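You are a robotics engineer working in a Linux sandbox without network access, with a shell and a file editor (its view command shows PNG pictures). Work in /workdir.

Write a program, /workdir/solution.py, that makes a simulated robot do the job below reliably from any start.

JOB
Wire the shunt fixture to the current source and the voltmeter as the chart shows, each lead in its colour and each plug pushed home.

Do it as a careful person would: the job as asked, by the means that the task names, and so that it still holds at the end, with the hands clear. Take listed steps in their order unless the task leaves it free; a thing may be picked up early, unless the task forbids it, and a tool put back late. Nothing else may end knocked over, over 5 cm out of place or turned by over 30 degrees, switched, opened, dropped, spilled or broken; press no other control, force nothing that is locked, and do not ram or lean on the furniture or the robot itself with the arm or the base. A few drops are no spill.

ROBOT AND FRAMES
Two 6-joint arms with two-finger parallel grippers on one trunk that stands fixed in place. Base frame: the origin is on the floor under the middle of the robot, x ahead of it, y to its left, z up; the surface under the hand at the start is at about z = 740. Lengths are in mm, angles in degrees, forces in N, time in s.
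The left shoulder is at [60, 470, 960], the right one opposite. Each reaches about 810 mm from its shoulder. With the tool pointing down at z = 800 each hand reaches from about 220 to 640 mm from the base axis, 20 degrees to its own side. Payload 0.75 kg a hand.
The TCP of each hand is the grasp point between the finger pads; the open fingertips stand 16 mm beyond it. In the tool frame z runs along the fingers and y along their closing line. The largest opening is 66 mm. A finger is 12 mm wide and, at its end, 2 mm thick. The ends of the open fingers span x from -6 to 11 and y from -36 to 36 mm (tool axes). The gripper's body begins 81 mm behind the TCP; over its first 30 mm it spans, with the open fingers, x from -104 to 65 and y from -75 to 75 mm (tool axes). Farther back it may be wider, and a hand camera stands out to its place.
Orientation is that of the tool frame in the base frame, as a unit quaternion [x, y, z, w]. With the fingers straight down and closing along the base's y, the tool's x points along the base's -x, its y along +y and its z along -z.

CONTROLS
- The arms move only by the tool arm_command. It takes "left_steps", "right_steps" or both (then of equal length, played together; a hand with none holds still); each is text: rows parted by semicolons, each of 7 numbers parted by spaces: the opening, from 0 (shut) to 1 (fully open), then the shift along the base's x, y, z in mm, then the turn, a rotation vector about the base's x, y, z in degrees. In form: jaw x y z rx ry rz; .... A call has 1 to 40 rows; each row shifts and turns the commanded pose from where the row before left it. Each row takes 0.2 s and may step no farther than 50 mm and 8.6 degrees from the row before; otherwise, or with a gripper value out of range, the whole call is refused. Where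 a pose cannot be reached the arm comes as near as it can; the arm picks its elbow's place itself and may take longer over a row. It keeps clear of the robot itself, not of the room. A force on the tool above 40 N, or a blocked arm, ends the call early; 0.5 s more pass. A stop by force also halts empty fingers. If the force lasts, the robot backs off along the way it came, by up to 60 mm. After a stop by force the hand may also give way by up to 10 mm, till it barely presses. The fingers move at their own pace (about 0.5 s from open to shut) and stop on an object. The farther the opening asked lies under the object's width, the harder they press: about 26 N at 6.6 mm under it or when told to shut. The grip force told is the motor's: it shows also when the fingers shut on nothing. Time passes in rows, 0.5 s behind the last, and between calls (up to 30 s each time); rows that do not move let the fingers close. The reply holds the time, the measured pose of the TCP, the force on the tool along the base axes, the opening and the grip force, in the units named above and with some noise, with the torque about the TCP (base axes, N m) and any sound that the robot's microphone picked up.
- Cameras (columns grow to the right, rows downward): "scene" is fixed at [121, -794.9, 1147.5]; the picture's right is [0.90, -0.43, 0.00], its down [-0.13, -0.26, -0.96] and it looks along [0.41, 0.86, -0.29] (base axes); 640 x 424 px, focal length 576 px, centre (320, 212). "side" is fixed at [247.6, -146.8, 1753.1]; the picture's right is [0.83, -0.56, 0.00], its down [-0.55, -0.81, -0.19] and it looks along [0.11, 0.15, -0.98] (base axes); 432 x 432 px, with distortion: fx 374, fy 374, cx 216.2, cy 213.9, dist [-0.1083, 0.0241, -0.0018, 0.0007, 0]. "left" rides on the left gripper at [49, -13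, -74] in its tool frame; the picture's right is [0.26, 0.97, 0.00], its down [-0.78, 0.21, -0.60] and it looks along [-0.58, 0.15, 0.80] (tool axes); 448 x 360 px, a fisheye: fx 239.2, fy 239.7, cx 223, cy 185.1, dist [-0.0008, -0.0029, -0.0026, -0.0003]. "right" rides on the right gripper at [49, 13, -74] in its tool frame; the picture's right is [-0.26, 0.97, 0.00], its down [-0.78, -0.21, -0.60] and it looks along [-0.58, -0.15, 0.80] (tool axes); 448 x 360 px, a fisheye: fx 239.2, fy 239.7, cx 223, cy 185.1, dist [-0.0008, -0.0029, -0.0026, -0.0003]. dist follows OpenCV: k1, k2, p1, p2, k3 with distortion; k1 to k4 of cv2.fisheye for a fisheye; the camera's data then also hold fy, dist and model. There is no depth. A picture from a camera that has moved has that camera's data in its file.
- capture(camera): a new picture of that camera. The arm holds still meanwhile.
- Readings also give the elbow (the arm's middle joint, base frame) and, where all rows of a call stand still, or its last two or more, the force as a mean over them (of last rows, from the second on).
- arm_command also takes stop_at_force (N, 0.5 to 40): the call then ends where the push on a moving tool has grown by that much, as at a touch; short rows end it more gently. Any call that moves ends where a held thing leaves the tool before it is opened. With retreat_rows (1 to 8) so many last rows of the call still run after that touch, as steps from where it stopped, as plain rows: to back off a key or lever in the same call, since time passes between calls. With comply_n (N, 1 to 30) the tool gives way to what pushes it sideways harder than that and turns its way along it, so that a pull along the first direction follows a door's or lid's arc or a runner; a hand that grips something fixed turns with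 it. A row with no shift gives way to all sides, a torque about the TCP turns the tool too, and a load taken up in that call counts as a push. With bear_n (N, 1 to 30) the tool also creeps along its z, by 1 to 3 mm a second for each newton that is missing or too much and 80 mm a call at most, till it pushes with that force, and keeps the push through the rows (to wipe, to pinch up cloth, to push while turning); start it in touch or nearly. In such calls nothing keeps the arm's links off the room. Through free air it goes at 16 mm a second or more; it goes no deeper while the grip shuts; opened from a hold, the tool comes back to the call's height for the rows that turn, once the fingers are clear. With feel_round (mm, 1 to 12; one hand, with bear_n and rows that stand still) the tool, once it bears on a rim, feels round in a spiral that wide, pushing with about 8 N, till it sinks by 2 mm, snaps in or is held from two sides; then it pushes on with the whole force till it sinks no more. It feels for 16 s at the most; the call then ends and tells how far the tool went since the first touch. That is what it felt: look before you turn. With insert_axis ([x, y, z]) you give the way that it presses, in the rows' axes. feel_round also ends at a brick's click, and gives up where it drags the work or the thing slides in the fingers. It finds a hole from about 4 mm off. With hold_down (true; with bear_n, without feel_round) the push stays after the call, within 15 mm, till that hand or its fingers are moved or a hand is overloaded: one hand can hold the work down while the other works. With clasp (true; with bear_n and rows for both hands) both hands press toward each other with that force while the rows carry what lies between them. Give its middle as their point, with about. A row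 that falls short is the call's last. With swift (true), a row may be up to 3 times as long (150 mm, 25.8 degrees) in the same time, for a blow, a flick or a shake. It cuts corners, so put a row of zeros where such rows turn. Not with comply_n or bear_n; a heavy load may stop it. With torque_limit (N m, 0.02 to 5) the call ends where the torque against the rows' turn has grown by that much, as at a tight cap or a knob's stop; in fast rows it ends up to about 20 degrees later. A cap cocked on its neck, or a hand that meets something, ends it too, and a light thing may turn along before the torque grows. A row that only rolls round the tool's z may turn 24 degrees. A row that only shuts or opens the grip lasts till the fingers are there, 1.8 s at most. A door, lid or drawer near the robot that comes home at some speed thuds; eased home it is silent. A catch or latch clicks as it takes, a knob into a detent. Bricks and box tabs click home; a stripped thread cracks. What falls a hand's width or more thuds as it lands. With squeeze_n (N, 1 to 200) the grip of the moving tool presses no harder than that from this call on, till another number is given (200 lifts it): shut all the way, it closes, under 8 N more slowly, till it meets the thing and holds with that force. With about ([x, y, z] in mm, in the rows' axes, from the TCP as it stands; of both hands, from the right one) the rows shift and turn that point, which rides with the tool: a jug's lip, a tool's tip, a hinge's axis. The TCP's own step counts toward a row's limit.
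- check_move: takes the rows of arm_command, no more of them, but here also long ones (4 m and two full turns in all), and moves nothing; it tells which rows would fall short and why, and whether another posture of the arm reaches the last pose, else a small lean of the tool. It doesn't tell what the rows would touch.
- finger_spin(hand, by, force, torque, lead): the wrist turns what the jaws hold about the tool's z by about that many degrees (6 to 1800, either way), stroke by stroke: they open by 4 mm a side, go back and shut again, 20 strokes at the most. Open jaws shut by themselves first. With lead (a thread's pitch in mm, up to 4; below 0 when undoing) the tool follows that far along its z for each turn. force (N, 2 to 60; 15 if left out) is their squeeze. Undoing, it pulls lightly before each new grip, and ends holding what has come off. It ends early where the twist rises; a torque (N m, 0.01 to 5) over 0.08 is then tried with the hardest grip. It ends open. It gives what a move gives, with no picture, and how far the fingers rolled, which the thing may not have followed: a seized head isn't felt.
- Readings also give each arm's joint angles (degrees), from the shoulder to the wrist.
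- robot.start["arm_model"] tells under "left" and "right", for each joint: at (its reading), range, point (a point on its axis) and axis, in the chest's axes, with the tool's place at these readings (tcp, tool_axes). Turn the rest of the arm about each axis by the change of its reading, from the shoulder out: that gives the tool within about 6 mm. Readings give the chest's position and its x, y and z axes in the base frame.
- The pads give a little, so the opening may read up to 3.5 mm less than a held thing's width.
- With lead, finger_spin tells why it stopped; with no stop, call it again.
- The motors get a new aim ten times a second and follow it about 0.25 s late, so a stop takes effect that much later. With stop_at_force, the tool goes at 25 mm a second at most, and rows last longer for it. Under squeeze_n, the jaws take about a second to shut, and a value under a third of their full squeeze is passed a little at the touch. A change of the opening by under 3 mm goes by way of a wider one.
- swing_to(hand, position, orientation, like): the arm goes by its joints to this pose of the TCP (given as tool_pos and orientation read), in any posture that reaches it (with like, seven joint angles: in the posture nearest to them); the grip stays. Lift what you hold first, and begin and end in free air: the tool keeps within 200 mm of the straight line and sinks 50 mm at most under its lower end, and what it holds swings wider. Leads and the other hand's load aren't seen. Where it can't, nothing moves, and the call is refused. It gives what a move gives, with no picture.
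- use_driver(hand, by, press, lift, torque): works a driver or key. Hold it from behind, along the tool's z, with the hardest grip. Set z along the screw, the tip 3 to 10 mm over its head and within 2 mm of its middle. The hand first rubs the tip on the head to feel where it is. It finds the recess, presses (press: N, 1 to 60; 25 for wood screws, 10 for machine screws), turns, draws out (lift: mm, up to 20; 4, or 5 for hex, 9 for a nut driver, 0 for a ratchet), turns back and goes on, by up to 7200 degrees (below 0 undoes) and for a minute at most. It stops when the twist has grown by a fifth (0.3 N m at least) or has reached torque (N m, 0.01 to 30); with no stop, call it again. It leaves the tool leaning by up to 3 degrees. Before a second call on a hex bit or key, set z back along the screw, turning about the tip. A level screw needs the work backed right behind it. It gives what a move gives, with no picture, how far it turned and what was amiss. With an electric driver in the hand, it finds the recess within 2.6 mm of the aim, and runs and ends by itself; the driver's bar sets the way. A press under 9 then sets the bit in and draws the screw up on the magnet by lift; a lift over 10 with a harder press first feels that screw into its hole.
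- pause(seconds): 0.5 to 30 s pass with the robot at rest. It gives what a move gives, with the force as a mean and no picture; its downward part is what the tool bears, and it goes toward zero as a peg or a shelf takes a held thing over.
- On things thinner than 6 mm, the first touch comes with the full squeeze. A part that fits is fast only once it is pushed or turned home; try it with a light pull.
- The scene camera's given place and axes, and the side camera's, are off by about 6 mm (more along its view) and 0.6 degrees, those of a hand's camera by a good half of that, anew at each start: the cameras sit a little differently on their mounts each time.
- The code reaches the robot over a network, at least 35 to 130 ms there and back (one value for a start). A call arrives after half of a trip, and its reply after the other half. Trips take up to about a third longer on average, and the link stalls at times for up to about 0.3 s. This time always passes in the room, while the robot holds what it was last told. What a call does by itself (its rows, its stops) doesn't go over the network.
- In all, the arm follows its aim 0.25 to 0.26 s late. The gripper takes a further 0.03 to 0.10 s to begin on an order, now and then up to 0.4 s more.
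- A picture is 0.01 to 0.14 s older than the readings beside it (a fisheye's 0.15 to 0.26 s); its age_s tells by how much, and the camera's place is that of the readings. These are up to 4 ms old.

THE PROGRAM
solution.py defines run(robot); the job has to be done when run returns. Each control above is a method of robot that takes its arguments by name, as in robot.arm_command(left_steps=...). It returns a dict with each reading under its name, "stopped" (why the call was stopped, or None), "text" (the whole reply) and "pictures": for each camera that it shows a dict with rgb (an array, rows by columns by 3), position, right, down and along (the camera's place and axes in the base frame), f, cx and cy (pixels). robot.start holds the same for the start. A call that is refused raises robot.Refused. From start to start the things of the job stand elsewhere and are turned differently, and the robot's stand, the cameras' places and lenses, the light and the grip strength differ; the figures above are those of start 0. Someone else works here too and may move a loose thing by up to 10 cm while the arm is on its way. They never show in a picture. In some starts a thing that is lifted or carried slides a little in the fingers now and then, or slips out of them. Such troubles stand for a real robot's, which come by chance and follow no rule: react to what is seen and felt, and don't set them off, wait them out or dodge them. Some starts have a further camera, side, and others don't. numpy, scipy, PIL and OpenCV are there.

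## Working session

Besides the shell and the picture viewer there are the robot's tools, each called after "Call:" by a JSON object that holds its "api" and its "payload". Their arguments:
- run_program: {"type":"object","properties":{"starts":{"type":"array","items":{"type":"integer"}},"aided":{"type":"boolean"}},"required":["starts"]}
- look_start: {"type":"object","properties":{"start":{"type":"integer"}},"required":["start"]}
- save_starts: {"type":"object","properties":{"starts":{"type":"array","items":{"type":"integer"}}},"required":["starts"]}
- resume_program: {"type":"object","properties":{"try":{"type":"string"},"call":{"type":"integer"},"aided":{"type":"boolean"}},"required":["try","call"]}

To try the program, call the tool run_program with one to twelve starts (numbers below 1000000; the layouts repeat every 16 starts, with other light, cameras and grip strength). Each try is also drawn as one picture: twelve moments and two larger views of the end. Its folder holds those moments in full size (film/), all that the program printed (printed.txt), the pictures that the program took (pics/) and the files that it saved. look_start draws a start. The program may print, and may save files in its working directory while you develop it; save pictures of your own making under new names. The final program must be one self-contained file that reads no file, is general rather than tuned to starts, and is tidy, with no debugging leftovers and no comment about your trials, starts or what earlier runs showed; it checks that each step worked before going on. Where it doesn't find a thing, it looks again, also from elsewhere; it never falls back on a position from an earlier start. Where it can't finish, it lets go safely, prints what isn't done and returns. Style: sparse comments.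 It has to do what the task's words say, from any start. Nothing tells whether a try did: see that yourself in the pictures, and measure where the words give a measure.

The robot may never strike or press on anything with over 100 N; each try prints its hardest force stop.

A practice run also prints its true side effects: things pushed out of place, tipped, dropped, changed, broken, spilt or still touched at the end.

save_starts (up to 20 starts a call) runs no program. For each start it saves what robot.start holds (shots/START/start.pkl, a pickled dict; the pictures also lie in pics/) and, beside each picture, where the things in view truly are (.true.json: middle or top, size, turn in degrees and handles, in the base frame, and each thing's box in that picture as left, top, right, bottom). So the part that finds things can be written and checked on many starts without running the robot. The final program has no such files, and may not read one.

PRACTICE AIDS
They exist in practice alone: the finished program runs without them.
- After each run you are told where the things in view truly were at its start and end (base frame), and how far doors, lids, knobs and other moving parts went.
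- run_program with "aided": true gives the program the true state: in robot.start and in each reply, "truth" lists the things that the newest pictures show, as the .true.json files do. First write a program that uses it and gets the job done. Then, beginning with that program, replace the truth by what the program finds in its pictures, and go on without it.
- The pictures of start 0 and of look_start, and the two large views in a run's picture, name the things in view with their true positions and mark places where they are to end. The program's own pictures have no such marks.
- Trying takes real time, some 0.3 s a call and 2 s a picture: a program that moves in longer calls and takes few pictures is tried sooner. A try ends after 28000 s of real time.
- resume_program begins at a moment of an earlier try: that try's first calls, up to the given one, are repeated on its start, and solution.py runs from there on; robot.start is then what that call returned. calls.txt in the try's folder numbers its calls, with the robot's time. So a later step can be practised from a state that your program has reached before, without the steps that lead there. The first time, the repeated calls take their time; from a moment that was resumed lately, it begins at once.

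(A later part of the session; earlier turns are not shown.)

```bash
cd /workdir && cat src/z_dev.py src/d_arm.py; cat sm.sh bx.py
```

```text
import pickle as _pickle, time as _time, traceback as _tb
np.set_printoptions(precision=2, suppress=True, linewidth=250, legacy='1.25')
_OUT = None
_LOG = []
_TRUE = {}


def say(*a):
    print(len(_LOG) - 1, *a, file=_OUT, flush=True)


def heard():
    return [l for l in _LOG[-1][2]['text'].split('\n') if not l.startswith(('left', 'right', 'chest', 't:'))]


def truth(name):
    i = [n for n, v in (('current source', 'EARTH MINUS PLUS'), ('shunt fixture', 'A B C D'), ('bench voltmeter', 'VOLTS COM AMPS')) if name in v.split()][0]
    if i not in _TRUE: return ''
    b = _TRUE[i]; R = turn(UP * (b['yaw'] + 90)); y = {'MINUS': 0, 'PLUS': -38, 'A': 57, 'B': 19, 'C': -19, 'D': -57, 'VOLTS': 38, 'COM': 0}[name]
    S = np.r_[b['centre'][:2], 776.1] + R @ [-55, y, 0]
    col = [c for c in CHART if name in CHART[c]][0]
    P = [t for t in _LOG[-1][2].get('truth') or [] if t['name'] == col + ' banana plug']
    if not P: return 'T none'
    t = min(P, key=lambda t: np.linalg.norm(t['centre'] - S))
    return 'T %s yaw %.0f tilt %s box %s' % (((t['centre'] - S) @ R).round(1), (t['yaw'] - b['yaw'] + 90) % 180 - 90, t['tilt'], b['centre'][:2])


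def compare(found, wanted):
    seen = {}
    for e in _LOG[-12:]:
        for c in CHART:
            P = [t for t in e[2].get('truth') or [] if t['name'] == c + ' banana plug' and t['centre'][2] < 770]
            for t in P:
                seen.setdefault(c, [])
                seen[c] = [u for u in seen[c] if np.linalg.norm(np.subtract(u['centre'], t['centre'])) > 8] + [t]
    out = []
    for c in CHART:
        if not wanted[c]: continue
        T = list(seen.get(c, []))
        for i, (x, q) in enumerate(found[c]):
            m = [t for t in T if np.linalg.norm(t['centre'][:2] - x[:2]) < 13]
            if m: T.remove(m[0])
            out.append('%s%s(%.0f,%.0f,%.0f q%.2f%s)' % (c[:3], '' if i < len(wanted[c]) else '-extra', x[0], x[1], x[3], q, '' if m or not seen else ' FALSE'))
        out += ['%s MISSED%s yaw %s tilt %s' % (c, t['centre'], t['yaw'], t['tilt']) for t in T]
    return ' '.join(out)


class _Logged:
    def __init__(self, robot):
        self._r, self.start, self.Refused = robot, robot.start, robot.Refused
        self._note('start', {}, robot.start)

    def _note(self, name, kw, o):
        o = dict(o); o['pictures'] = {k: dict(p, rgb=cv2.imencode('.png', np.ascontiguousarray(p['rgb']))[1]) for k, p in (o.get('pictures') or {}).items()}
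        _LOG.append((name, kw, o))
        for t in o.get('truth') or []: _TRUE[t['name']] = t

    def __getattr__(self, name):
        def call(**kw):
            o = getattr(self._r, name)(**kw); self._note(name, kw, o); return o
        return call


_run = run


def run(robot):
    global _OUT
    _OUT = open('out.txt', 'w'); t0, c0 = _time.time(), _time.process_time()
    try:
        _force(robot); _run(_Logged(robot))
    except Exception:
        say(_tb.format_exc()); print(_tb.format_exc()[-600:])
    finally:
        say('real', _time.time() - t0, 'cpu', _time.process_time() - c0, 'pictures', sum(e[0] == 'capture' for e in _LOG))
        _pickle.dump(_LOG, open('log.pkl', 'wb'))


_FORCED = [[334.5, 112.2, 993.2, 328.8, -127.3, 993.8], [261.1, 125.2, 1086.1, 307.5, -174.2, 1115.5], [317.5, 153.5, 1050.9, 269.1, -102.4, 1076.5]]


def _force(robot):
    here = np.r_[robot.start['left_tool_pos'], robot.start['right_tool_pos']]
    if not any(np.abs(here - p).max() < .6 for p in _FORCED): return
    loose = Bench.loose_plugs
    def hide(self):
        plugs = loose(self)
        return {n: x for n, x in plugs.items() if not (MATE[n] in self.wired and not self.fished[n])}
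    Bench.loose_plugs = hide
class Setback(Exception):
    """A step did not work; the job goes on from a fresh look."""


class Chain:
    """Kinematics of an arm's six moving joints."""
    USED = [0, 1, 3, 4, 5, 6]

    def __init__(self, start, side):
        model = start['arm_model'][side]
        chest, axes = np.array(start['chest position']), np.array(start['chest axes'])
        self.zero, self.range = (np.array(model[k], float)[self.USED] for k in ('at', 'range'))
        self.points = chest + np.array(model['point'])[self.USED] @ axes
        self.axes = unit(np.array(model['axis'])[self.USED] @ axes)
        self.tcp = chest + np.array(model['tcp']) @ axes
        self.tool = Rotation.from_matrix((np.array(model['tool_axes']) @ axes).T).as_matrix()

    def forward(self, q):
        """Position, axes and Jacobian (per degree) of the tool."""
        R, t, points, axes = np.eye(3), np.zeros(3), [], []
        for point, axis, step in zip(self.points, self.axes, turn(self.axes * (q - self.zero)[:, None])):
            points.append(R @ point + t)
            axes.append(R @ axis)
            R, t = R @ step, t + R @ (point - step @ point)
        p, axes = R @ self.tcp + t, np.array(axes)
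        return p, R @ self.tool, np.hstack([np.radians(np.cross(axes, p - points)), axes]).T

    def inverse(self, p, R, q):
        for _ in range(40):
            at, axes, jacobian = self.forward(q)
            step = np.linalg.solve(jacobian, np.r_[p - at, turn_of(R @ axes.T)])
            q = q + step * min(1, 15 / (np.abs(step).max() + 1e-9))
            if np.abs(step).max() < 1e-3:
                break
        return q

    def slack(self, p, R):
        """How far the arm is from being stretched straight, with the tool there."""
        shoulder, elbow, wrist = self.points[[1, 2, 4]]
        length = np.linalg.norm(elbow - shoulder) + np.linalg.norm(wrist - elbow)
        return length - np.linalg.norm(p + R @ self.tool.T @ (wrist - self.tcp) - shoulder, axis=-1)

    def reaches(self, p, R, slack, margin):
        if self.slack(p, R) < slack:
            return False
        q = self.inverse(p, R, self.zero)
        return np.linalg.norm(self.forward(q)[0] - p) < 1 and np.all((q[:, None] - self.range) * [1, -1] > margin)


class Arm:
    """An arm whose true joint angles are its readings q plus offset; aim is what it was last told."""
    PLAY = np.array([.16, .94, .45, .12, .18, .1])
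    STIFFNESS = np.array([1.25, 5, 3, 1, 2.2, .17])

    def __init__(self, robot, side):
        self.robot, self.side, self.sign = robot, side, 1 if side == 'left' else -1
        self.chain = Chain(robot.start, side)
        self.offset, self.strain, self.opening, self.heard = np.zeros(6), np.zeros(6), OPEN, ''
        self.read(robot.start)
        self.aim = self.q
        camera, (p, R) = Camera(robot.start['pictures'][side]), self.pose
        self.mount = camera.at(R.T @ (camera.p - p), R.T @ camera.R)

    def read(self, reply):
        p, quaternion, angles, self.gap = (reply[f'{self.side}_{name}'] for name in
                                           ('tool_pos', 'orientation', 'joint angles', 'finger_gap'))
        self.q = self.chain.inverse(p, Rotation.from_quat(quaternion).as_matrix(), np.array(angles)[Chain.USED])
        self.force = np.array(reply.get(self.side + '_mean force', reply[self.side + '_wrist_force']))  #D

    @property
    def pose(self):
        return self.chain.forward(self.q + self.offset)[:2]

    def joints(self, p, R):
        q = self.chain.inverse(p, R, self.q + self.offset)
        if np.linalg.norm(self.chain.forward(q)[0] - p) > 1:
            raise Setback(f'a pose is beyond the reach of the {self.side} arm')
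        return q - self.offset

    def command(self, aim, ease=(.25, .12, .05, 0)):
        """Go straight to a new aim, slowing down by the shares in ease."""
        (a, A, _), (b, B, _) = self.chain.forward(self.aim), self.chain.forward(aim)
        shift, twist = b - a, turn_of(B @ A.T)
        count = int(max(np.linalg.norm(shift) / 30, np.linalg.norm(twist) / 8)) + 1
        shares = np.r_[np.ones(count), ease] / (count + sum(ease))
        text = '; '.join(' '.join(f'{value:.4f}' for value in (self.opening / OPEN, *share * shift, *share * twist))
                         for share in shares)
        try:
            reply = self.robot.arm_command(**{self.side + '_steps': text})
        except self.robot.Refused as refusal:
            raise Setback(f'a move of the {self.side} arm was refused: {refusal}') from None
        self.read(reply)
        self.aim = aim
        self.heard += reply.get('heard') or ''
        if reply.get('heard'):  #D
            say('heard', reply['heard'])  #D
        if reply['stopped']:
            self.aim = self.q
            raise Setback(f"the {self.side} arm was stopped: {reply['stopped']}")

    def press(self, p, R):
        """One straight move, aimed beyond its goal by the joints' play, which is returned."""
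        (at, axes), goal = self.pose, self.joints(p, R)
        way = np.linalg.solve(self.chain.forward(goal)[2], np.r_[p - at, turn_of(R @ axes.T)])
        lag, play = self.aim - self.q, np.sign(way) * self.PLAY
        self.command(goal + lag + np.clip(np.abs(way) / .12, 0, 1) * (play - lag))
        return play

    def ease_off(self):
        self.command(self.q + np.clip(self.aim - self.q, -.6 * self.PLAY, .6 * self.PLAY))

    def step(self, p, R):
        """Like press, in free air: what the arm lags beyond the play is its strain, and stays made up for."""
        before = self.q
        play = self.press(p, R)
        lag = self.aim - self.q
        play = np.where(np.abs(self.q - before) > .2, play, np.clip(lag, -self.PLAY, self.PLAY))
        self.aim, self.strain = self.q + play, self.strain + lag - play
        return np.linalg.norm(self.pose[0] - p)

    @property
    def drag(self):
        """How far the strain holds the tool back, seen from above."""
        return np.linalg.norm(self.chain.forward(self.q)[2][:2] @ self.strain)

    def move(self, p, R):
        start, miss = self.pose, self.step(p, R)
        if miss > 12:  #D
            say('MOVE miss', self.pose[0] - p)  #D
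        if miss > 9 and self.step(p, R) > 20:
            self.step(*start)
            raise Setback(f'something holds the {self.side} arm back')

    def grip(self, opening):
        self.opening = opening
        self.command(self.aim, ease=(0, 0))

    def camera_at(self, q):
        p, R, _ = self.chain.forward(q + self.offset)
        return self.mount.at(p + R @ self.mount.p, R @ self.mount.R)

    def look(self):
        picture = Camera(self.robot.capture(camera=self.side)['pictures'][self.side])
        self.mount.rgb = picture.rgb
        fingers = finger_solids(self.gap, 1) + finger_solids(self.gap, -1)
        camera = self.camera_at(self.q)
        camera.clear = self.mount.without(fingers).clear
        return camera


def calibrate(arms, boxes, sightings):
    """Solve for the joints' offsets and the boxes' places from (arm, q, box, camera in the box's frame)."""
    spread, middle = np.tile([1.2, .5, .9, 2.6, 1.8, 3.6], 2), UP * 50

    def misfit(x):
        for arm, offset in zip(arms, x[:12].reshape(2, 6)):
            arm.offset = offset
        for box, place in zip(boxes, x[12:].reshape(-1, 3)):
            box.origin, box.yaw = np.r_[place[:2], TABLE], place[2]
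        rows = [x[:12] / spread / 2]
        for arm, q, box, seen in sightings:
            camera = box.relative(arm.camera_at(q))
            R, noise = camera.R @ seen.R.T, np.linalg.norm(seen.p - middle) / 400
            rows += [(camera.p + R @ (middle - seen.p) - middle) / noise, turn_of(R) / (.7 * noise)]
        return np.concatenate(rows)

    guess = np.concatenate([arm.offset for arm in arms] + [[*box.origin[:2], box.yaw] for box in boxes])
    return np.abs(misfit(least_squares(misfit, guess, loss='soft_l1').x)[12:]).reshape(-1, 6).max(1)


for f in $(ls -d runs/$1_start* | sort -t t -k3 -n); do echo -n "${f#*start}: "; grep -E '=====|RESEAT|SETBACK|REDO|slide out| grasp .*back [2-9][0-9]|DONE|Traceback|heard.*(pop|thud)' $f/out.txt | awk '/=====/{printf "%s:%s(%s%s) ", $1,$3, substr($(NF-1),1,1), substr($NF,1,1);next} /grasp cost/{printf "[tug%s] ",$6;next} /heard/{printf "[%s %s] ",$1,$3;next} {printf "[%s %s] ",$1,$2}'; echo; done
import pickle,sys,glob,numpy as np
for run in sorted(glob.glob(f'runs/{sys.argv[1]}_start*')):
    L=pickle.load(open(run+'/log.pkl','rb'));last={};out=[]
    for i,(n,kw,o) in enumerate(L):
        for t in o.get('truth') or []:
            if t['name'].split()[0] in('current','shunt','bench'):
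                v=np.r_[t['centre'][:2],t['yaw']];k=t['name'][:3]
                if k in last and np.abs(v-last[k]).max()>2.5: out.append('%d:%s%s'%(i,k,(v-last[k]).astype(int).tolist()))
                last[k]=v
    print(run[9:],*out)
```

Call:
{"api": "run_program", "payload": {"starts": [9,22,23,39,26,38,25,21,0,3,8,20], "aided": true}}

```text
start 9: the program ran to its end; ended at 1404 s after 661 calls; force stops 0; side effects: none; picture: runs/016_start9/film.png
truly, at the start (base frame, mm): red patch lead middle [288.0, -112.0, 743.0]; red banana plug middle [396.0, -65.0, 746.0], turned -79.0 degrees; red banana plug middle [406.0, -113.0, 746.0], turned -79.0 degrees; black patch lead middle [250.0, 174.0, 743.0]; black banana plug middle [366.0, 155.0, 746.0], turned -111.0 degrees; black banana plug middle [349.0, 110.0, 746.0], turned -111.0 degrees; yellow patch lead middle [312.0, -228.0, 743.0]; yellow banana plug middle [418.0, -177.0, 746.0], turned -76.0 degrees; yellow banana plug middle [429.0, -224.0, 746.0], turned -76.0 degrees; blue patch lead middle [319.0, 63.0, 743.0]; blue banana plug middle [435.0, 86.0, 746.0], turned -91.0 degrees; blue banana plug middle [434.0, 38.0, 746.0], turned -91.0 degrees; bench voltmeter middle [553.0, -165.0, 787.0], turned -90.0 degrees; brass thumb nut middle [365.0, 287.0, 750.0], turned -90.0 degrees; brass thumb nut middle [420.0, 287.0, 750.0], turned -90.0 degrees; current source middle [553.0, 145.0, 787.0], turned -90.0 degrees
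truly, at the end (base frame, mm): red patch lead middle [370.0, 81.0, 760.0]; red banana plug middle [483.0, 107.0, 776.0], turned -90.0 degrees; red banana plug middle [485.0, 48.0, 776.0], turned -90.0 degrees; black patch lead middle [388.0, 19.0, 757.0]; black banana plug middle [483.0, 145.0, 776.0], turned -91.0 degrees; black banana plug middle [484.0, -66.0, 776.0], turned -90.0 degrees; yellow patch lead middle [375.0, -56.0, 758.0]; yellow banana plug middle [484.0, 10.0, 776.0], turned -91.0 degrees; yellow banana plug middle [484.0, -127.0, 776.0], turned -90.0 degrees; blue patch lead middle [435.0, -122.0, 761.0]; blue banana plug middle [419.0, 14.0, 746.0], turned -161.0 degrees; blue banana plug middle [484.0, -165.0, 776.0], turned -90.0 degrees; brass thumb nut middle [365.0, 287.0, 750.0], turned -90.0 degrees; steel pillar middle [380.0, 340.0, 752.0], turned -90.0 degrees; brass thumb nut middle [420.0, 287.0, 750.0], turned -90.0 degrees; steel pillar middle [430.0, 340.0, 752.0], turned -90.0 degrees
Trying again: the fingers did not close on the lead alone
Trying again: the fingers did not close on the lead alone
Trying again: the blue cable cannot be followed
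Trying again: the fingers did not close on the lead alone
Trying again: the blue cable cannot be followed
Trying again: the blue cable cannot be followed
Trying again: the blue cable cannot be followed
Trying again: the blue cable cannot be followed
Trying again: the blue cable cannot be followed
Trying again: the blue cable cannot be followed
Trying again: the blue cable cannot be followed
Trying again: the blue cable cannot be followed
Trying again: the blue cable cannot be followed
Trying again: the blue cable cannot be followed
Trying again: the blue cable cannot be followed
Trying again: the blue cable cannot be followed
Trying again: the blue cable cannot be followed
Trying again: the blue cable cannot be followed
Not done: the blue plug in C

start 22: the program ran to its end; ended at 1223 s after 627 calls; force stops 0; side effects: none; picture: runs/016_start22/film.png
truly, at the start (base frame, mm): red patch lead middle [261.0, -40.0, 743.0]; red banana plug middle [375.0, -11.0, 746.0], turned -88.0 degrees; red banana plug middle [377.0, -59.0, 746.0], turned -88.0 degrees; black patch lead middle [225.0, 128.0, 742.0]; black banana plug middle [341.0, 146.0, 746.0], turned -93.0 degrees; black banana plug middle [339.0, 99.0, 746.0], turned -93.0 degrees; yellow patch lead middle [291.0, -146.0, 743.0]; yellow banana plug middle [405.0, -175.0, 746.0], turned -116.0 degrees; yellow banana plug middle [384.0, -218.0, 746.0], turned -116.0 degrees; blue patch lead middle [313.0, 65.0, 743.0]; blue banana plug middle [429.0, 90.0, 746.0], turned -91.0 degrees; blue banana plug middle [428.0, 42.0, 746.0], turned -91.0 degrees; bench voltmeter middle [553.0, -165.0, 787.0], turned -90.0 degrees; shunt fixture middle [553.0, -10.0, 797.0], turned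 -90.0 degrees; brass thumb nut middle [365.0, 287.0, 750.0], turned -90.0 degrees; current source middle [553.0, 145.0, 787.0], turned -90.0 degrees
truly, at the end (base frame, mm): red patch lead middle [403.0, 18.0, 761.0]; red banana plug middle [484.0, 107.0, 776.0], turned -89.0 degrees; red banana plug middle [483.0, 47.0, 776.0], turned -90.0 degrees; black patch lead middle [383.0, 38.0, 758.0]; black banana plug middle [484.0, 145.0, 776.0], turned -90.0 degrees; black banana plug middle [484.0, -67.0, 776.0], turned -90.0 degrees; yellow patch lead middle [373.0, -58.0, 759.0]; yellow banana plug middle [483.0, 9.0, 776.0], turned -89.0 degrees; yellow banana plug middle [484.0, -127.0, 776.0], turned -90.0 degrees; blue patch lead middle [412.0, -93.0, 757.0]; blue banana plug middle [484.0, -29.0, 776.0], turned -89.0 degrees; blue banana plug middle [484.0, -165.0, 776.0], turned -91.0 degrees; brass thumb nut middle [365.0, 287.0, 750.0], turned -90.0 degrees; steel pillar middle [380.0, 340.0, 752.0], turned -90.0 degrees; brass thumb nut middle [420.0, 287.0, 750.0], turned -90.0 degrees; steel pillar middle [430.0, 340.0, 752.0], turned -90.0 degrees
All eight plugs are home.

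start 23: the program ran to its end; ended at 1541 s after 789 calls; force stops 0; side effects: none; picture: runs/016_start23/film.png
truly, at the start (base frame, mm): red patch lead middle [324.0, -110.0, 743.0]; red banana plug middle [434.0, -69.0, 746.0], turned -81.0 degrees; red banana plug middle [442.0, -116.0, 746.0], turned -81.0 degrees; black patch lead middle [270.0, 154.0, 743.0]; black banana plug middle [377.0, 202.0, 746.0], turned -78.0 degrees; black banana plug middle [387.0, 155.0, 746.0], turned -78.0 degrees; yellow patch lead middle [363.0, -211.0, 743.0]; yellow banana plug middle [467.0, -156.0, 746.0], turned -74.0 degrees; yellow banana plug middle [480.0, -202.0, 746.0], turned -74.0 degrees; blue patch lead middle [302.0, 42.0, 743.0]; blue banana plug middle [419.0, 30.0, 746.0], turned -108.0 degrees; blue banana plug middle [404.0, -16.0, 746.0], turned -108.0 degrees; current source middle [537.0, 150.0, 787.0], turned -87.0 degrees; brass thumb nut middle [365.0, 287.0, 750.0], turned -90.0 degrees; brass thumb nut middle [420.0, 287.0, 750.0], turned -90.0 degrees; shunt fixture middle [553.0, -10.0, 797.0], turned -90.0 degrees
truly, at the end (base frame, mm): red patch lead middle [381.0, 35.0, 759.0]; red banana plug middle [471.0, 108.0, 776.0], turned -86.0 degrees; red banana plug middle [483.0, 47.0, 776.0], turned -89.0 degrees; black patch lead middle [382.0, 19.0, 755.0]; black banana plug middle [468.0, 146.0, 776.0], turned -86.0 degrees; black banana plug middle [484.0, -67.0, 776.0], turned -90.0 degrees; yellow patch lead middle [404.0, -72.0, 760.0]; yellow banana plug middle [515.0, -133.0, 776.0], turned -89.0 degrees; yellow banana plug middle [483.0, 9.0, 776.0], turned -90.0 degrees; blue patch lead middle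 [419.0, -64.0, 759.0]; blue banana plug middle [484.0, -29.0, 776.0], turned -90.0 degrees; blue banana plug middle [516.0, -170.0, 776.0], turned -90.0 degrees; brass thumb nut middle [365.0, 287.0, 750.0], turned -90.0 degrees; steel pillar middle [380.0, 340.0, 752.0], turned -90.0 degrees; brass thumb nut middle [420.0, 287.0, 750.0], turned -90.0 degrees; steel pillar middle [430.0, 340.0, 752.0], turned -90.0 degrees
Trying again: the blue plug is not where it was, or out of reach
Trying again: the yellow lead is caught on the way
Trying again: the yellow lead is caught on the way
Trying again: the fingers cannot get at the yellow lead
Trying again: there is no yellow plug in socket VOLTS
All eight plugs are home.

start 39: the program ran to its end; ended at 1199 s after 618 calls; force stops 0; side effects: none; picture: runs/016_start39/film.png
truly, at the start (base frame, mm): red patch lead middle [324.0, -110.0, 743.0]; red banana plug middle [434.0, -69.0, 746.0], turned -81.0 degrees; red banana plug middle [442.0, -116.0, 746.0], turned -81.0 degrees; black patch lead middle [270.0, 154.0, 743.0]; black banana plug middle [377.0, 202.0, 746.0], turned -78.0 degrees; black banana plug middle [387.0, 155.0, 746.0], turned -78.0 degrees; yellow patch lead middle [363.0, -211.0, 743.0]; yellow banana plug middle [467.0, -156.0, 746.0], turned -74.0 degrees; yellow banana plug middle [480.0, -202.0, 746.0], turned -74.0 degrees; blue patch lead middle [302.0, 42.0, 743.0]; blue banana plug middle [419.0, 30.0, 746.0], turned -108.0 degrees; blue banana plug middle [404.0, -16.0, 746.0], turned -108.0 degrees; brass thumb nut middle [365.0, 287.0, 750.0], turned -90.0 degrees; current source middle [537.0, 150.0, 787.0], turned -87.0 degrees; brass thumb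 nut middle [420.0, 287.0, 750.0], turned -90.0 degrees; steel pillar middle [380.0, 340.0, 752.0], turned -90.0 degrees
truly, at the end (base frame, mm): red patch lead middle [375.0, 64.0, 754.0]; red banana plug middle [470.0, 108.0, 776.0], turned -87.0 degrees; red banana plug middle [484.0, 47.0, 776.0], turned -90.0 degrees; black patch lead middle [381.0, 16.0, 760.0]; black banana plug middle [467.0, 145.0, 776.0], turned -85.0 degrees; black banana plug middle [483.0, -67.0, 776.0], turned -89.0 degrees; yellow patch lead middle [391.0, -73.0, 760.0]; yellow banana plug middle [484.0, 9.0, 776.0], turned -90.0 degrees; yellow banana plug middle [515.0, -133.0, 776.0], turned -89.0 degrees; blue patch lead middle [405.0, -76.0, 763.0]; blue banana plug middle [484.0, -29.0, 776.0], turned -91.0 degrees; blue banana plug middle [516.0, -171.0, 776.0], turned -90.0 degrees; brass thumb nut middle [365.0, 287.0, 750.0], turned -90.0 degrees; steel pillar middle [380.0, 340.0, 752.0], turned -90.0 degrees; brass thumb nut middle [420.0, 287.0, 750.0], turned -90.0 degrees; steel pillar middle [430.0, 340.0, 752.0], turned -90.0 degrees
Trying again: the blue lead is caught on the way
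Trying again: something lies in the way of the fingers
All eight plugs are home.

start 26: the program ran to its end; ended at 1356 s after 730 calls; force stops 0; side effects: none; picture: runs/016_start26/film.png
truly, at the start (base frame, mm): red patch lead middle [315.0, -49.0, 743.0]; red banana plug middle [431.0, -22.0, 746.0], turned -82.0 degrees; red banana plug middle [430.0, -69.0, 746.0], turned -93.0 degrees; black patch lead middle [289.0, 221.0, 743.0]; black banana plug middle [396.0, 172.0, 746.0], turned -126.0 degrees; black banana plug middle [368.0, 133.0, 746.0], turned -126.0 degrees; yellow patch lead middle [315.0, -125.0, 744.0]; yellow banana plug middle [428.0, -162.0, 746.0], turned -114.0 degrees; yellow banana plug middle [403.0, -199.0, 746.0], turned -118.0 degrees; blue patch lead middle [279.0, 2.0, 744.0]; blue banana plug middle [380.0, 64.0, 746.0], turned -69.0 degrees; blue banana plug middle [395.0, 19.0, 746.0], turned -74.0 degrees; current source middle [534.0, 150.0, 787.0], turned -88.0 degrees; brass thumb nut middle [365.0, 287.0, 750.0], turned -90.0 degrees; brass thumb nut middle [420.0, 287.0, 750.0], turned -90.0 degrees; brass thumb nut middle [475.0, 287.0, 750.0], turned -90.0 degrees
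truly, at the end (base frame, mm): red patch lead middle [376.0, 34.0, 763.0]; red banana plug middle [466.0, 109.0, 776.0], turned -87.0 degrees; red banana plug middle [484.0, 47.0, 776.0], turned -90.0 degrees; black patch lead middle [373.0, 36.0, 766.0]; black banana plug middle [466.0, 147.0, 776.0], turned -87.0 degrees; black banana plug middle [484.0, -67.0, 776.0], turned -91.0 degrees; yellow patch lead middle [373.0, -58.0, 756.0]; yellow banana plug middle [483.0, 9.0, 776.0], turned -90.0 degrees; yellow banana plug middle [483.0, -127.0, 776.0], turned -90.0 degrees; blue patch lead middle [375.0, -82.0, 761.0]; blue banana plug middle [483.0, -29.0, 776.0], turned -90.0 degrees; blue banana plug middle [484.0, -165.0, 776.0], turned -90.0 degrees; brass thumb nut middle [365.0, 287.0, 750.0], turned -90.0 degrees; steel pillar middle [380.0, 340.0, 752.0], turned -90.0 degrees; brass thumb nut middle [420.0, 287.0, 750.0], turned -90.0 degrees; steel pillar middle [430.0, 340.0, 752.0], turned -90.0 degrees
Trying again: socket A is not where it was
Trying again: socket D is not where it was
Trying again: socket D is not where it was
Trying again: socket D is not where it was
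Trying again: the black cable cannot be followed
Trying again: socket D is not where it was
All eight plugs are home.

start 38: the program ran to its end; ended at 914 s after 476 calls; force stops 0; side effects: none; picture: runs/016_start38/film.png
truly, at the start (base frame, mm): red patch lead middle [261.0, -40.0, 743.0]; red banana plug middle [375.0, -11.0, 746.0], turned -88.0 degrees; red banana plug middle [377.0, -59.0, 746.0], turned -88.0 degrees; black patch lead middle [225.0, 128.0, 742.0]; black banana plug middle [341.0, 146.0, 746.0], turned -93.0 degrees; black banana plug middle [339.0, 99.0, 746.0], turned -93.0 degrees; yellow patch lead middle [291.0, -146.0, 743.0]; yellow banana plug middle [405.0, -175.0, 746.0], turned -116.0 degrees; yellow banana plug middle [384.0, -218.0, 746.0], turned -116.0 degrees; blue patch lead middle [313.0, 65.0, 743.0]; blue banana plug middle [429.0, 90.0, 746.0], turned -91.0 degrees; blue banana plug middle [428.0, 42.0, 746.0], turned -91.0 degrees; bench voltmeter middle [553.0, -165.0, 787.0], turned -90.0 degrees; shunt fixture middle [553.0, -10.0, 797.0], turned -90.0 degrees; brass thumb nut middle [365.0, 287.0, 750.0], turned -90.0 degrees; current source middle [553.0, 145.0, 787.0], turned -90.0 degrees
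truly, at the end (base frame, mm): red patch lead middle [382.0, 36.0, 759.0]; red banana plug middle [484.0, 107.0, 776.0], turned -89.0 degrees; red banana plug middle [484.0, 47.0, 776.0], turned -90.0 degrees; black patch lead middle [383.0, 38.0, 758.0]; black banana plug middle [484.0, 145.0, 776.0], turned -90.0 degrees; black banana plug middle [483.0, -67.0, 776.0], turned -90.0 degrees; yellow patch lead middle [374.0, -57.0, 760.0]; yellow banana plug middle [484.0, 9.0, 776.0], turned -90.0 degrees; yellow banana plug middle [484.0, -127.0, 776.0], turned -90.0 degrees; blue patch lead middle [412.0, -40.0, 763.0]; blue banana plug middle [484.0, -29.0, 776.0], turned -90.0 degrees; blue banana plug middle [484.0, -165.0, 776.0], turned -91.0 degrees; brass thumb nut middle [365.0, 287.0, 750.0], turned -90.0 degrees; steel pillar middle [380.0, 340.0, 752.0], turned -90.0 degrees; brass thumb nut middle [420.0, 287.0, 750.0], turned -90.0 degrees; steel pillar middle [430.0, 340.0, 752.0], turned -90.0 degrees
Trying again: the fingers did not close on the lead alone
All eight plugs are home.

start 25: the program ran to its end; ended at 1050 s after 552 calls; force stops 0; side effects: none; picture: runs/016_start25/film.png
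truly, at the start (base frame, mm): red patch lead middle [288.0, -112.0, 743.0]; red banana plug middle [396.0, -65.0, 746.0], turned -79.0 degrees; red banana plug middle [406.0, -113.0, 746.0], turned -79.0 degrees; black patch lead middle [250.0, 174.0, 743.0]; black banana plug middle [366.0, 155.0, 746.0], turned -111.0 degrees; black banana plug middle [349.0, 110.0, 746.0], turned -111.0 degrees; yellow patch lead middle [312.0, -228.0, 743.0]; yellow banana plug middle [418.0, -177.0, 746.0], turned -76.0 degrees; yellow banana plug middle [429.0, -224.0, 746.0], turned -76.0 degrees; blue patch lead middle [319.0, 63.0, 743.0]; blue banana plug middle [435.0, 86.0, 746.0], turned -91.0 degrees; blue banana plug middle [434.0, 38.0, 746.0], turned -91.0 degrees; bench voltmeter middle [553.0, -165.0, 787.0], turned -90.0 degrees; brass thumb nut middle [365.0, 287.0, 750.0], turned -90.0 degrees; shunt fixture middle [553.0, -10.0, 797.0], turned -90.0 degrees; brass thumb nut middle [420.0, 287.0, 750.0], turned -90.0 degrees
truly, at the end (base frame, mm): red patch lead middle [374.0, 61.0, 758.0]; red banana plug middle [488.0, 95.0, 776.0], turned -83.0 degrees; red banana plug middle [484.0, 47.0, 776.0], turned -90.0 degrees; black patch lead middle [386.0, 9.0, 758.0]; black banana plug middle [483.0, 133.0, 776.0], turned -83.0 degrees; black banana plug middle [483.0, -67.0, 776.0], turned -90.0 degrees; yellow patch lead middle [373.0, -57.0, 761.0]; yellow banana plug middle [484.0, 9.0, 776.0], turned -90.0 degrees; yellow banana plug middle [483.0, -127.0, 776.0], turned -90.0 degrees; blue patch lead middle [374.0, -85.0, 758.0]; blue banana plug middle [483.0, -29.0, 776.0], turned -90.0 degrees; blue banana plug middle [484.0, -165.0, 776.0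], turned -91.0 degrees; brass thumb nut middle [365.0, 287.0, 750.0], turned -90.0 degrees; steel pillar middle [380.0, 340.0, 752.0], turned -90.0 degrees; brass thumb nut middle [420.0, 287.0, 750.0], turned -90.0 degrees; steel pillar middle [430.0, 340.0, 752.0], turned -90.0 degrees
Trying again: the red lead is caught on the way
All eight plugs are home.

start 21: the program ran to its end; ended at 1004 s after 508 calls; force stops 0; side effects: none; picture: runs/016_start21/film.png
truly, at the start (base frame, mm): red patch lead middle [273.0, -87.0, 743.0]; red banana plug middle [375.0, -29.0, 746.0], turned -72.0 degrees; red banana plug middle [390.0, -74.0, 746.0], turned -72.0 degrees; black patch lead middle [316.0, 132.0, 743.0]; black banana plug middle [428.0, 169.0, 746.0], turned -83.0 degrees; black banana plug middle [433.0, 121.0, 746.0], turned -83.0 degrees; yellow patch lead middle [278.0, -164.0, 743.0]; yellow banana plug middle [391.0, -132.0, 746.0], turned -86.0 degrees; yellow banana plug middle [394.0, -180.0, 746.0], turned -86.0 degrees; blue patch lead middle [331.0, 21.0, 743.0]; blue banana plug middle [439.0, 70.0, 746.0], turned -78.0 degrees; blue banana plug middle [449.0, 23.0, 746.0], turned -78.0 degrees; bench voltmeter middle [553.0, -165.0, 787.0], turned -90.0 degrees; shunt fixture middle [553.0, -10.0, 797.0], turned -90.0 degrees; brass thumb nut middle [365.0, 287.0, 750.0], turned -90.0 degrees; current source middle [548.0, 148.0, 787.0], turned -88.0 degrees
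truly, at the end (base frame, mm): red patch lead middle [370.0, 63.0, 755.0]; red banana plug middle [479.0, 107.0, 776.0], turned -87.0 degrees; red banana plug middle [484.0, 48.0, 776.0], turned -90.0 degrees; black patch lead middle [379.0, 36.0, 760.0]; black banana plug middle [479.0, 145.0, 776.0], turned -88.0 degrees; black banana plug middle [483.0, -66.0, 776.0], turned -91.0 degrees; yellow patch lead middle [373.0, -56.0, 760.0]; yellow banana plug middle [484.0, 10.0, 776.0], turned -91.0 degrees; yellow banana plug middle [483.0, -127.0, 776.0], turned -90.0 degrees; blue patch lead middle [410.0, -40.0, 764.0]; blue banana plug middle [483.0, -28.0, 776.0], turned -90.0 degrees; blue banana plug middle [484.0, -165.0, 776.0], turned -91.0 degrees; brass thumb nut middle [365.0, 287.0, 750.0], turned -90.0 degrees; steel pillar middle [380.0, 340.0, 752.0], turned -90.0 degrees; brass thumb nut middle [420.0, 287.0, 750.0], turned -90.0 degrees; steel pillar middle [430.0, 340.0, 752.0], turned -90.0 degrees
All eight plugs are home.

start 0: the program ran to its end; ended at 1244 s after 628 calls; force stops 0; side effects: none; picture: runs/016_start0/film.png
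truly, at the start (base frame, mm): red patch lead middle [325.0, -21.0, 747.0]; red banana plug middle [426.0, -59.0, 747.0], turned 75.0 degrees; red banana plug middle [423.0, -87.0, 746.0], turned 54.0 degrees; black patch lead middle [329.0, 148.0, 743.0]; black banana plug middle [446.0, 165.0, 746.0], turned -94.0 degrees; black banana plug middle [443.0, 117.0, 746.0], turned -94.0 degrees; yellow patch lead middle [295.0, -201.0, 743.0]; yellow banana plug middle [412.0, -185.0, 746.0], turned -94.0 degrees; yellow banana plug middle [408.0, -233.0, 746.0], turned -94.0 degrees; blue patch lead middle [332.0, 6.0, 744.0]; blue banana plug middle [448.0, 34.0, 746.0], turned -88.0 degrees; blue banana plug middle [447.0, -14.0, 746.0], turned -91.0 degrees; brass thumb nut middle [365.0, 287.0, 750.0], turned -90.0 degrees; current source middle [554.0, 153.0, 787.0], turned -86.0 degrees; brass thumb nut middle [420.0, 287.0, 750.0], turned -90.0 degrees; bench voltmeter middle [554.0, -170.0, 787.0], turned -89.0 degrees
truly, at the end (base frame, mm): red patch lead middle [438.0, 74.0, 777.0]; red banana plug middle [487.0, 110.0, 776.0], turned -86.0 degrees; red banana plug middle [486.0, 49.0, 776.0], turned 89.0 degrees; black patch lead middle [390.0, 48.0, 758.0]; black banana plug middle [485.0, 148.0, 776.0], turned -86.0 degrees; black banana plug middle [484.0, -65.0, 776.0], turned -92.0 degrees; yellow patch lead middle [375.0, -60.0, 760.0]; yellow banana plug middle [486.0, 11.0, 776.0], turned -91.0 degrees; yellow banana plug middle [484.0, -133.0, 776.0], turned -89.0 degrees; blue patch lead middle [439.0, -46.0, 782.0]; blue banana plug middle [485.0, -27.0, 776.0], turned -91.0 degrees; blue banana plug middle [485.0, -171.0, 776.0],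 turned -90.0 degrees; brass thumb nut middle [365.0, 287.0, 750.0], turned -90.0 degrees; steel pillar middle [380.0, 340.0, 752.0], turned -90.0 degrees; brass thumb nut middle [420.0, 287.0, 750.0], turned -90.0 degrees; steel pillar middle [430.0, 340.0, 752.0], turned -90.0 degrees
Trying again: the black cable cannot be followed
Trying again: the red plug cannot be made out in the hand
Trying again: the red cable cannot be followed
All eight plugs are home.

start 3: the program ran to its end; ended at 1262 s after 626 calls; force stops 0; side effects: none; picture: runs/016_start3/film.png
truly, at the start (base frame, mm): red patch lead middle [294.0, -80.0, 743.0]; red banana plug middle [402.0, -34.0, 746.0], turned -79.0 degrees; red banana plug middle [412.0, -81.0, 746.0], turned -79.0 degrees; black patch lead middle [284.0, 187.0, 743.0]; black banana plug middle [401.0, 181.0, 746.0], turned -105.0 degrees; black banana plug middle [389.0, 134.0, 746.0], turned -105.0 degrees; yellow patch lead middle [328.0, -200.0, 743.0]; yellow banana plug middle [445.0, -184.0, 746.0], turned -94.0 degrees; yellow banana plug middle [441.0, -232.0, 746.0], turned -94.0 degrees; blue patch lead middle [290.0, 80.0, 743.0]; blue banana plug middle [406.0, 60.0, 746.0], turned -112.0 degrees; blue banana plug middle [388.0, 15.0, 746.0], turned -112.0 degrees; brass thumb nut middle [365.0, 287.0, 750.0], turned -90.0 degrees; brass thumb nut middle [420.0, 287.0, 750.0], turned -90.0 degrees; bench voltmeter middle [553.0, -165.0, 787.0], turned -90.0 degrees; steel pillar middle [380.0, 340.0, 752.0], turned -90.0 degrees
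truly, at the end (base frame, mm): red patch lead middle [370.0, 84.0, 758.0]; red banana plug middle [483.0, 114.0, 776.0], turned -90.0 degrees; red banana plug middle [484.0, 47.0, 776.0], turned -90.0 degrees; black patch lead middle [383.0, 42.0, 761.0]; black banana plug middle [482.0, 152.0, 776.0], turned -90.0 degrees; black banana plug middle [482.0, -67.0, 776.0], turned -90.0 degrees; yellow patch lead middle [374.0, -58.0, 758.0]; yellow banana plug middle [484.0, 9.0, 776.0], turned -90.0 degrees; yellow banana plug middle [484.0, -127.0, 776.0], turned -90.0 degrees; blue patch lead middle [373.0, -96.0, 760.0]; blue banana plug middle [484.0, -29.0, 776.0], turned -90.0 degrees; blue banana plug middle [483.0, -165.0, 776.0], turned -90.0 degrees; brass thumb nut middle [365.0, 287.0, 750.0], turned -90.0 degrees; steel pillar middle [380.0, 340.0, 752.0], turned -90.0 degrees; brass thumb nut middle [420.0, 287.0, 750.0], turned -90.0 degrees; red test board middle [310.0, 410.0, 748.0], turned -94.0 degrees
All eight plugs are home.

start 8: the program ran to its end; ended at 1371 s after 705 calls; force stops 0; side effects: none; picture: runs/016_start8/film.png
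truly, at the start (base frame, mm): red patch lead middle [298.0, -66.0, 743.0]; red banana plug middle [410.0, -30.0, 746.0], turned -83.0 degrees; red banana plug middle [416.0, -77.0, 746.0], turned -84.0 degrees; black patch lead middle [294.0, 213.0, 743.0]; black banana plug middle [410.0, 172.0, 746.0], turned -114.0 degrees; black banana plug middle [377.0, 142.0, 746.0], turned -118.0 degrees; yellow patch lead middle [303.0, -143.0, 743.0]; yellow banana plug middle [421.0, -148.0, 746.0], turned -106.0 degrees; yellow banana plug middle [407.0, -194.0, 746.0], turned -106.0 degrees; blue patch lead middle [328.0, 95.0, 743.0]; blue banana plug middle [443.0, 76.0, 746.0], turned -110.0 degrees; blue banana plug middle [428.0, 30.0, 746.0], turned -113.0 degrees; brass thumb nut middle [365.0, 287.0, 750.0], turned -90.0 degrees; brass thumb nut middle [420.0, 287.0, 750.0], turned -90.0 degrees; current source middle [553.0, 145.0, 787.0], turned -90.0 degrees; steel pillar middle [380.0, 340.0, 752.0], turned -90.0 degrees
truly, at the end (base frame, mm): red patch lead middle [379.0, 57.0, 768.0]; red banana plug middle [483.0, 107.0, 776.0], turned -90.0 degrees; red banana plug middle [484.0, 48.0, 776.0], turned 90.0 degrees; black patch lead middle [383.0, 38.0, 758.0]; black banana plug middle [484.0, 145.0, 776.0], turned -89.0 degrees; black banana plug middle [484.0, -66.0, 776.0], turned -91.0 degrees; yellow patch lead middle [379.0, -44.0, 759.0]; yellow banana plug middle [484.0, 10.0, 776.0], turned -90.0 degrees; yellow banana plug middle [495.0, -111.0, 776.0], turned -106.0 degrees; blue patch lead middle [395.0, -35.0, 758.0]; blue banana plug middle [484.0, -28.0, 776.0], turned -90.0 degrees; blue banana plug middle [485.0, -148.0, 776.0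], turned -105.0 degrees; brass thumb nut middle [365.0, 287.0, 750.0], turned -90.0 degrees; steel pillar middle [380.0, 340.0, 752.0], turned -90.0 degrees; brass thumb nut middle [420.0, 287.0, 750.0], turned -90.0 degrees; red test board middle [310.0, 410.0, 748.0], turned -94.0 degrees
Trying again: the black cable cannot be followed
All eight plugs are home.

start 20: the program ran to its end; ended at 1419 s after 746 calls; force stops 0; side effects: none; picture: runs/016_start20/film.png
truly, at the start (base frame, mm): red patch lead middle [332.0, -68.0, 744.0]; red banana plug middle [448.0, -90.0, 746.0], turned -115.0 degrees; red banana plug middle [430.0, -131.0, 746.0], turned -113.0 degrees; black patch lead middle [314.0, 103.0, 743.0]; black banana plug middle [429.0, 126.0, 746.0], turned -91.0 degrees; black banana plug middle [428.0, 78.0, 746.0], turned -91.0 degrees; yellow patch lead middle [287.0, -204.0, 743.0]; yellow banana plug middle [404.0, -214.0, 746.0], turned -107.0 degrees; yellow banana plug middle [391.0, -260.0, 746.0], turned -107.0 degrees; blue patch lead middle [281.0, -70.0, 743.0]; blue banana plug middle [369.0, 8.0, 747.0], turned -62.0 degrees; blue banana plug middle [397.0, -38.0, 746.0], turned -64.0 degrees; current source middle [540.0, 97.0, 787.0], turned -88.0 degrees; brass thumb nut middle [365.0, 237.0, 750.0], turned -90.0 degrees; brass thumb nut middle [420.0, 237.0, 750.0], turned -90.0 degrees; brass thumb nut middle [475.0, 237.0, 750.0], turned -90.0 degrees
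truly, at the end (base frame, mm): red patch lead middle [421.0, -51.0, 759.0]; red banana plug middle [473.0, 50.0, 776.0], turned -83.0 degrees; red banana plug middle [462.0, -17.0, 776.0], turned -82.0 degrees; black patch lead middle [379.0, -22.0, 762.0]; black banana plug middle [470.0, 89.0, 776.0], turned -85.0 degrees; black banana plug middle [479.0, -130.0, 776.0], turned -82.0 degrees; yellow patch lead middle [387.0, -89.0, 762.0]; yellow banana plug middle [469.0, -55.0, 776.0], turned -82.0 degrees; yellow banana plug middle [483.0, -178.0, 776.0], turned -90.0 degrees; blue patch lead middle [440.0, -124.0, 768.0]; blue banana plug middle [474.0, -92.0, 776.0], turned -82.0 degrees; blue banana plug middle [483.0, -216.0, 776.0], turned 90.0 degrees; brass thumb nut middle [365.0, 237.0, 750.0], turned -90.0 degrees; steel pillar middle [380.0, 290.0, 752.0], turned -90.0 degrees; red test board middle [310.0, 360.0, 748.0], turned -94.0 degrees; white retaining cap middle [250.0, 389.0, 748.0], turned -90.0 degrees
Trying again: the blue lead is caught on the way
Trying again: the blue lead is caught on the way
Trying again: there is no blue plug in socket C
All eight plugs are home.
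```

```bash
cd /workdir && bash sm.sh 016; python3 bx.py 016; grep -h FISH runs/016_start*/out.txt | cut -c1-120 | head -40
```

```text
0: 48:COM(rr) [tug65] 132:C(rr) 178:D(lr) [259 SETBACK] 268:MINUS(ll) 315:PLUS(rl) [331 SETBACK] 351:A(rr) [394 RESEAT] [425 SETBACK] 434:PLUS(ll) 483:B(rr) 568:VOLTS(rr) [626 DONE] 
3: 48:PLUS(ll) [tug65] 130:A(ll) 175:B(rr) [tug65] 259:VOLTS(rr) 306:COM(rr) [tug65] 387:C(rr) 432:D(lr) [tug65] 549:MINUS(ll) [582 REDO] [623 DONE] 
8: 48:COM(rr) [86 REDO] 151:C(rr) 201:PLUS(ll) [tug65] 286:A(ll) [320 REDO] 352:D(lr) [437 SETBACK] 446:MINUS(ll) [478 REDO] 507:B(rr) [tug65] 593:VOLTS(rr) [632 RESEAT] [652 RESEAT] [701 DONE] 
9: 47:D(lr) 126:MINUS(ll) 173:COM(lr) [225 pop] [265 SETBACK] [290 SETBACK] [303 SETBACK] 312:PLUS(ll) 366:A(rr) 413:B(rr) 463:VOLTS(rr) [529 SETBACK] [542 SETBACK] [551 SETBACK] [560 SETBACK] [569 SETBACK] [578 SETBACK] [587 SETBACK] [595 SETBACK] [604 SETBACK] [613 SETBACK] [622 SETBACK] [631 SETBACK] [640 SETBACK] [649 SETBACK] [658 SETBACK] 
20: 62:PLUS(rl) 141:A(rr) 189:B(rr) 240:VOLTS(rr) 287:COM(rr) [320 SETBACK] 341:COM(rr) [375 SETBACK] 395:C(rr) 444:COM(rr) [tug36] [469 pop] 523:D(lr) 607:MINUS(ll) [667 SETBACK] 675:C(rr) [742 DONE] 
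21: 45:COM(lr) 121:C(rr) 169:PLUS(ll) 219:A(ll) 267:D(lr) 350:MINUS(ll) 394:B(rr) 442:VOLTS(rr) [505 DONE] 
22: 46:PLUS(ll) 113:A(ll) 179:C(ll) [tug36] 252:COM(lr) [tug21] [tug46] 390:D(lr) 470:MINUS(ll) 517:B(rr) 567:VOLTS(rr) [625 DONE] 
23: 46:PLUS(rl) 123:A(rr) 171:D(lr) 253:MINUS(ll) 299:COM(rr) 352:C(ll) [tug51] [387 SETBACK] 410:C(ll) [tug36] 485:VOLTS(rr) 535:B(rr) [tug71] [555 SETBACK] 566:B(rr) [tug51] [586 SETBACK] 598:B(rr) [603 SETBACK] [tug90] [627 pop] 647:B(rr) [707 SETBACK] 716:VOLTS(rr) [787 DONE] 
25: 49:D(lr) 131:MINUS(ll) 177:COM(lr) 257:C(rr) 305:PLUS(ll) [324 SETBACK] 337:PLUS(ll) 390:A(rr) 443:B(rr) 494:VOLTS(rr) [550 DONE] 
26: 47:PLUS(ll) [87 RESEAT] 112:A(ll) [135 SETBACK] 155:A(ll) 200:B(rr) 250:VOLTS(rr) 297:COM(rr) 347:C(rr) 398:D(lr) [452 SETBACK] 471:D(rr) [491 SETBACK] 511:MINUS(ll) 555:D(rr) [575 SETBACK] [594 SETBACK] 603:D(rr) [624 SETBACK] 643:D(rr) [674 REDO] [728 DONE] 
38: 47:COM(rr) 98:C(rr) 146:PLUS(ll) 193:A(ll) [207 SETBACK] 220:A(ll) 271:D(rr) 322:MINUS(ll) 368:B(rr) 417:VOLTS(rr) [474 DONE] 
39: 48:PLUS(rl) 127:A(rr) 176:D(lr) 258:MINUS(ll) 303:B(rr) 356:VOLTS(rr) 402:COM(rr) 452:C(ll) [tug56] [472 SETBACK] 484:C(ll) [tug36] [533 SETBACK] 545:C(ll) [616 DONE] 
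start0
start20 368:shu[-2, -1, 3] 376:cur[-1, -2, 4] 477:shu[-7, 0, -2]
start21
start22
start23
start25 256:cur[0, -4, 7]
start26
start3
start38
start39
start8 244:ben[-4, 8, -14] 645:ben[4, -2, 0]
start9
99 FISH C right [339.   -26.83 745.93  32.91   0.  ] 90
534 FISH VOLTS right [ 347.18 -124.16  745.93  -61.51    0.  ] 90
612 FISH B right [ 422.06 -112.28  745.93  -47.24    0.  ] 90
95 FISH A left [336.98   6.04 745.93 -47.72   0.  ] 90
225 FISH VOLTS right [ 359.11 -126.98  745.93  -52.08    0.  ] 90
357 FISH C left [322.74 -22.84 745.93  40.36   0.  ] 90
514 FISH MINUS left [341.67  81.89 745.93  62.97   0.  ] 90
115 FISH C right [330.65 -45.99 745.93  42.95   0.  ] 100
249 FISH A left [361.85 110.49 745.93 -87.96   0.  ] 90
558 FISH VOLTS right [ 343.09 -107.17  745.93  -57.25    0.  ] 90
252 FISH C right [391.68  14.04 745.93 119.62   0.  ] 120
278 FISH C right [392.28  14.81 745.93 115.53   0.  ] 120
509 FISH C right [391.84  17.42 745.93 107.72   0.  ] 110
```

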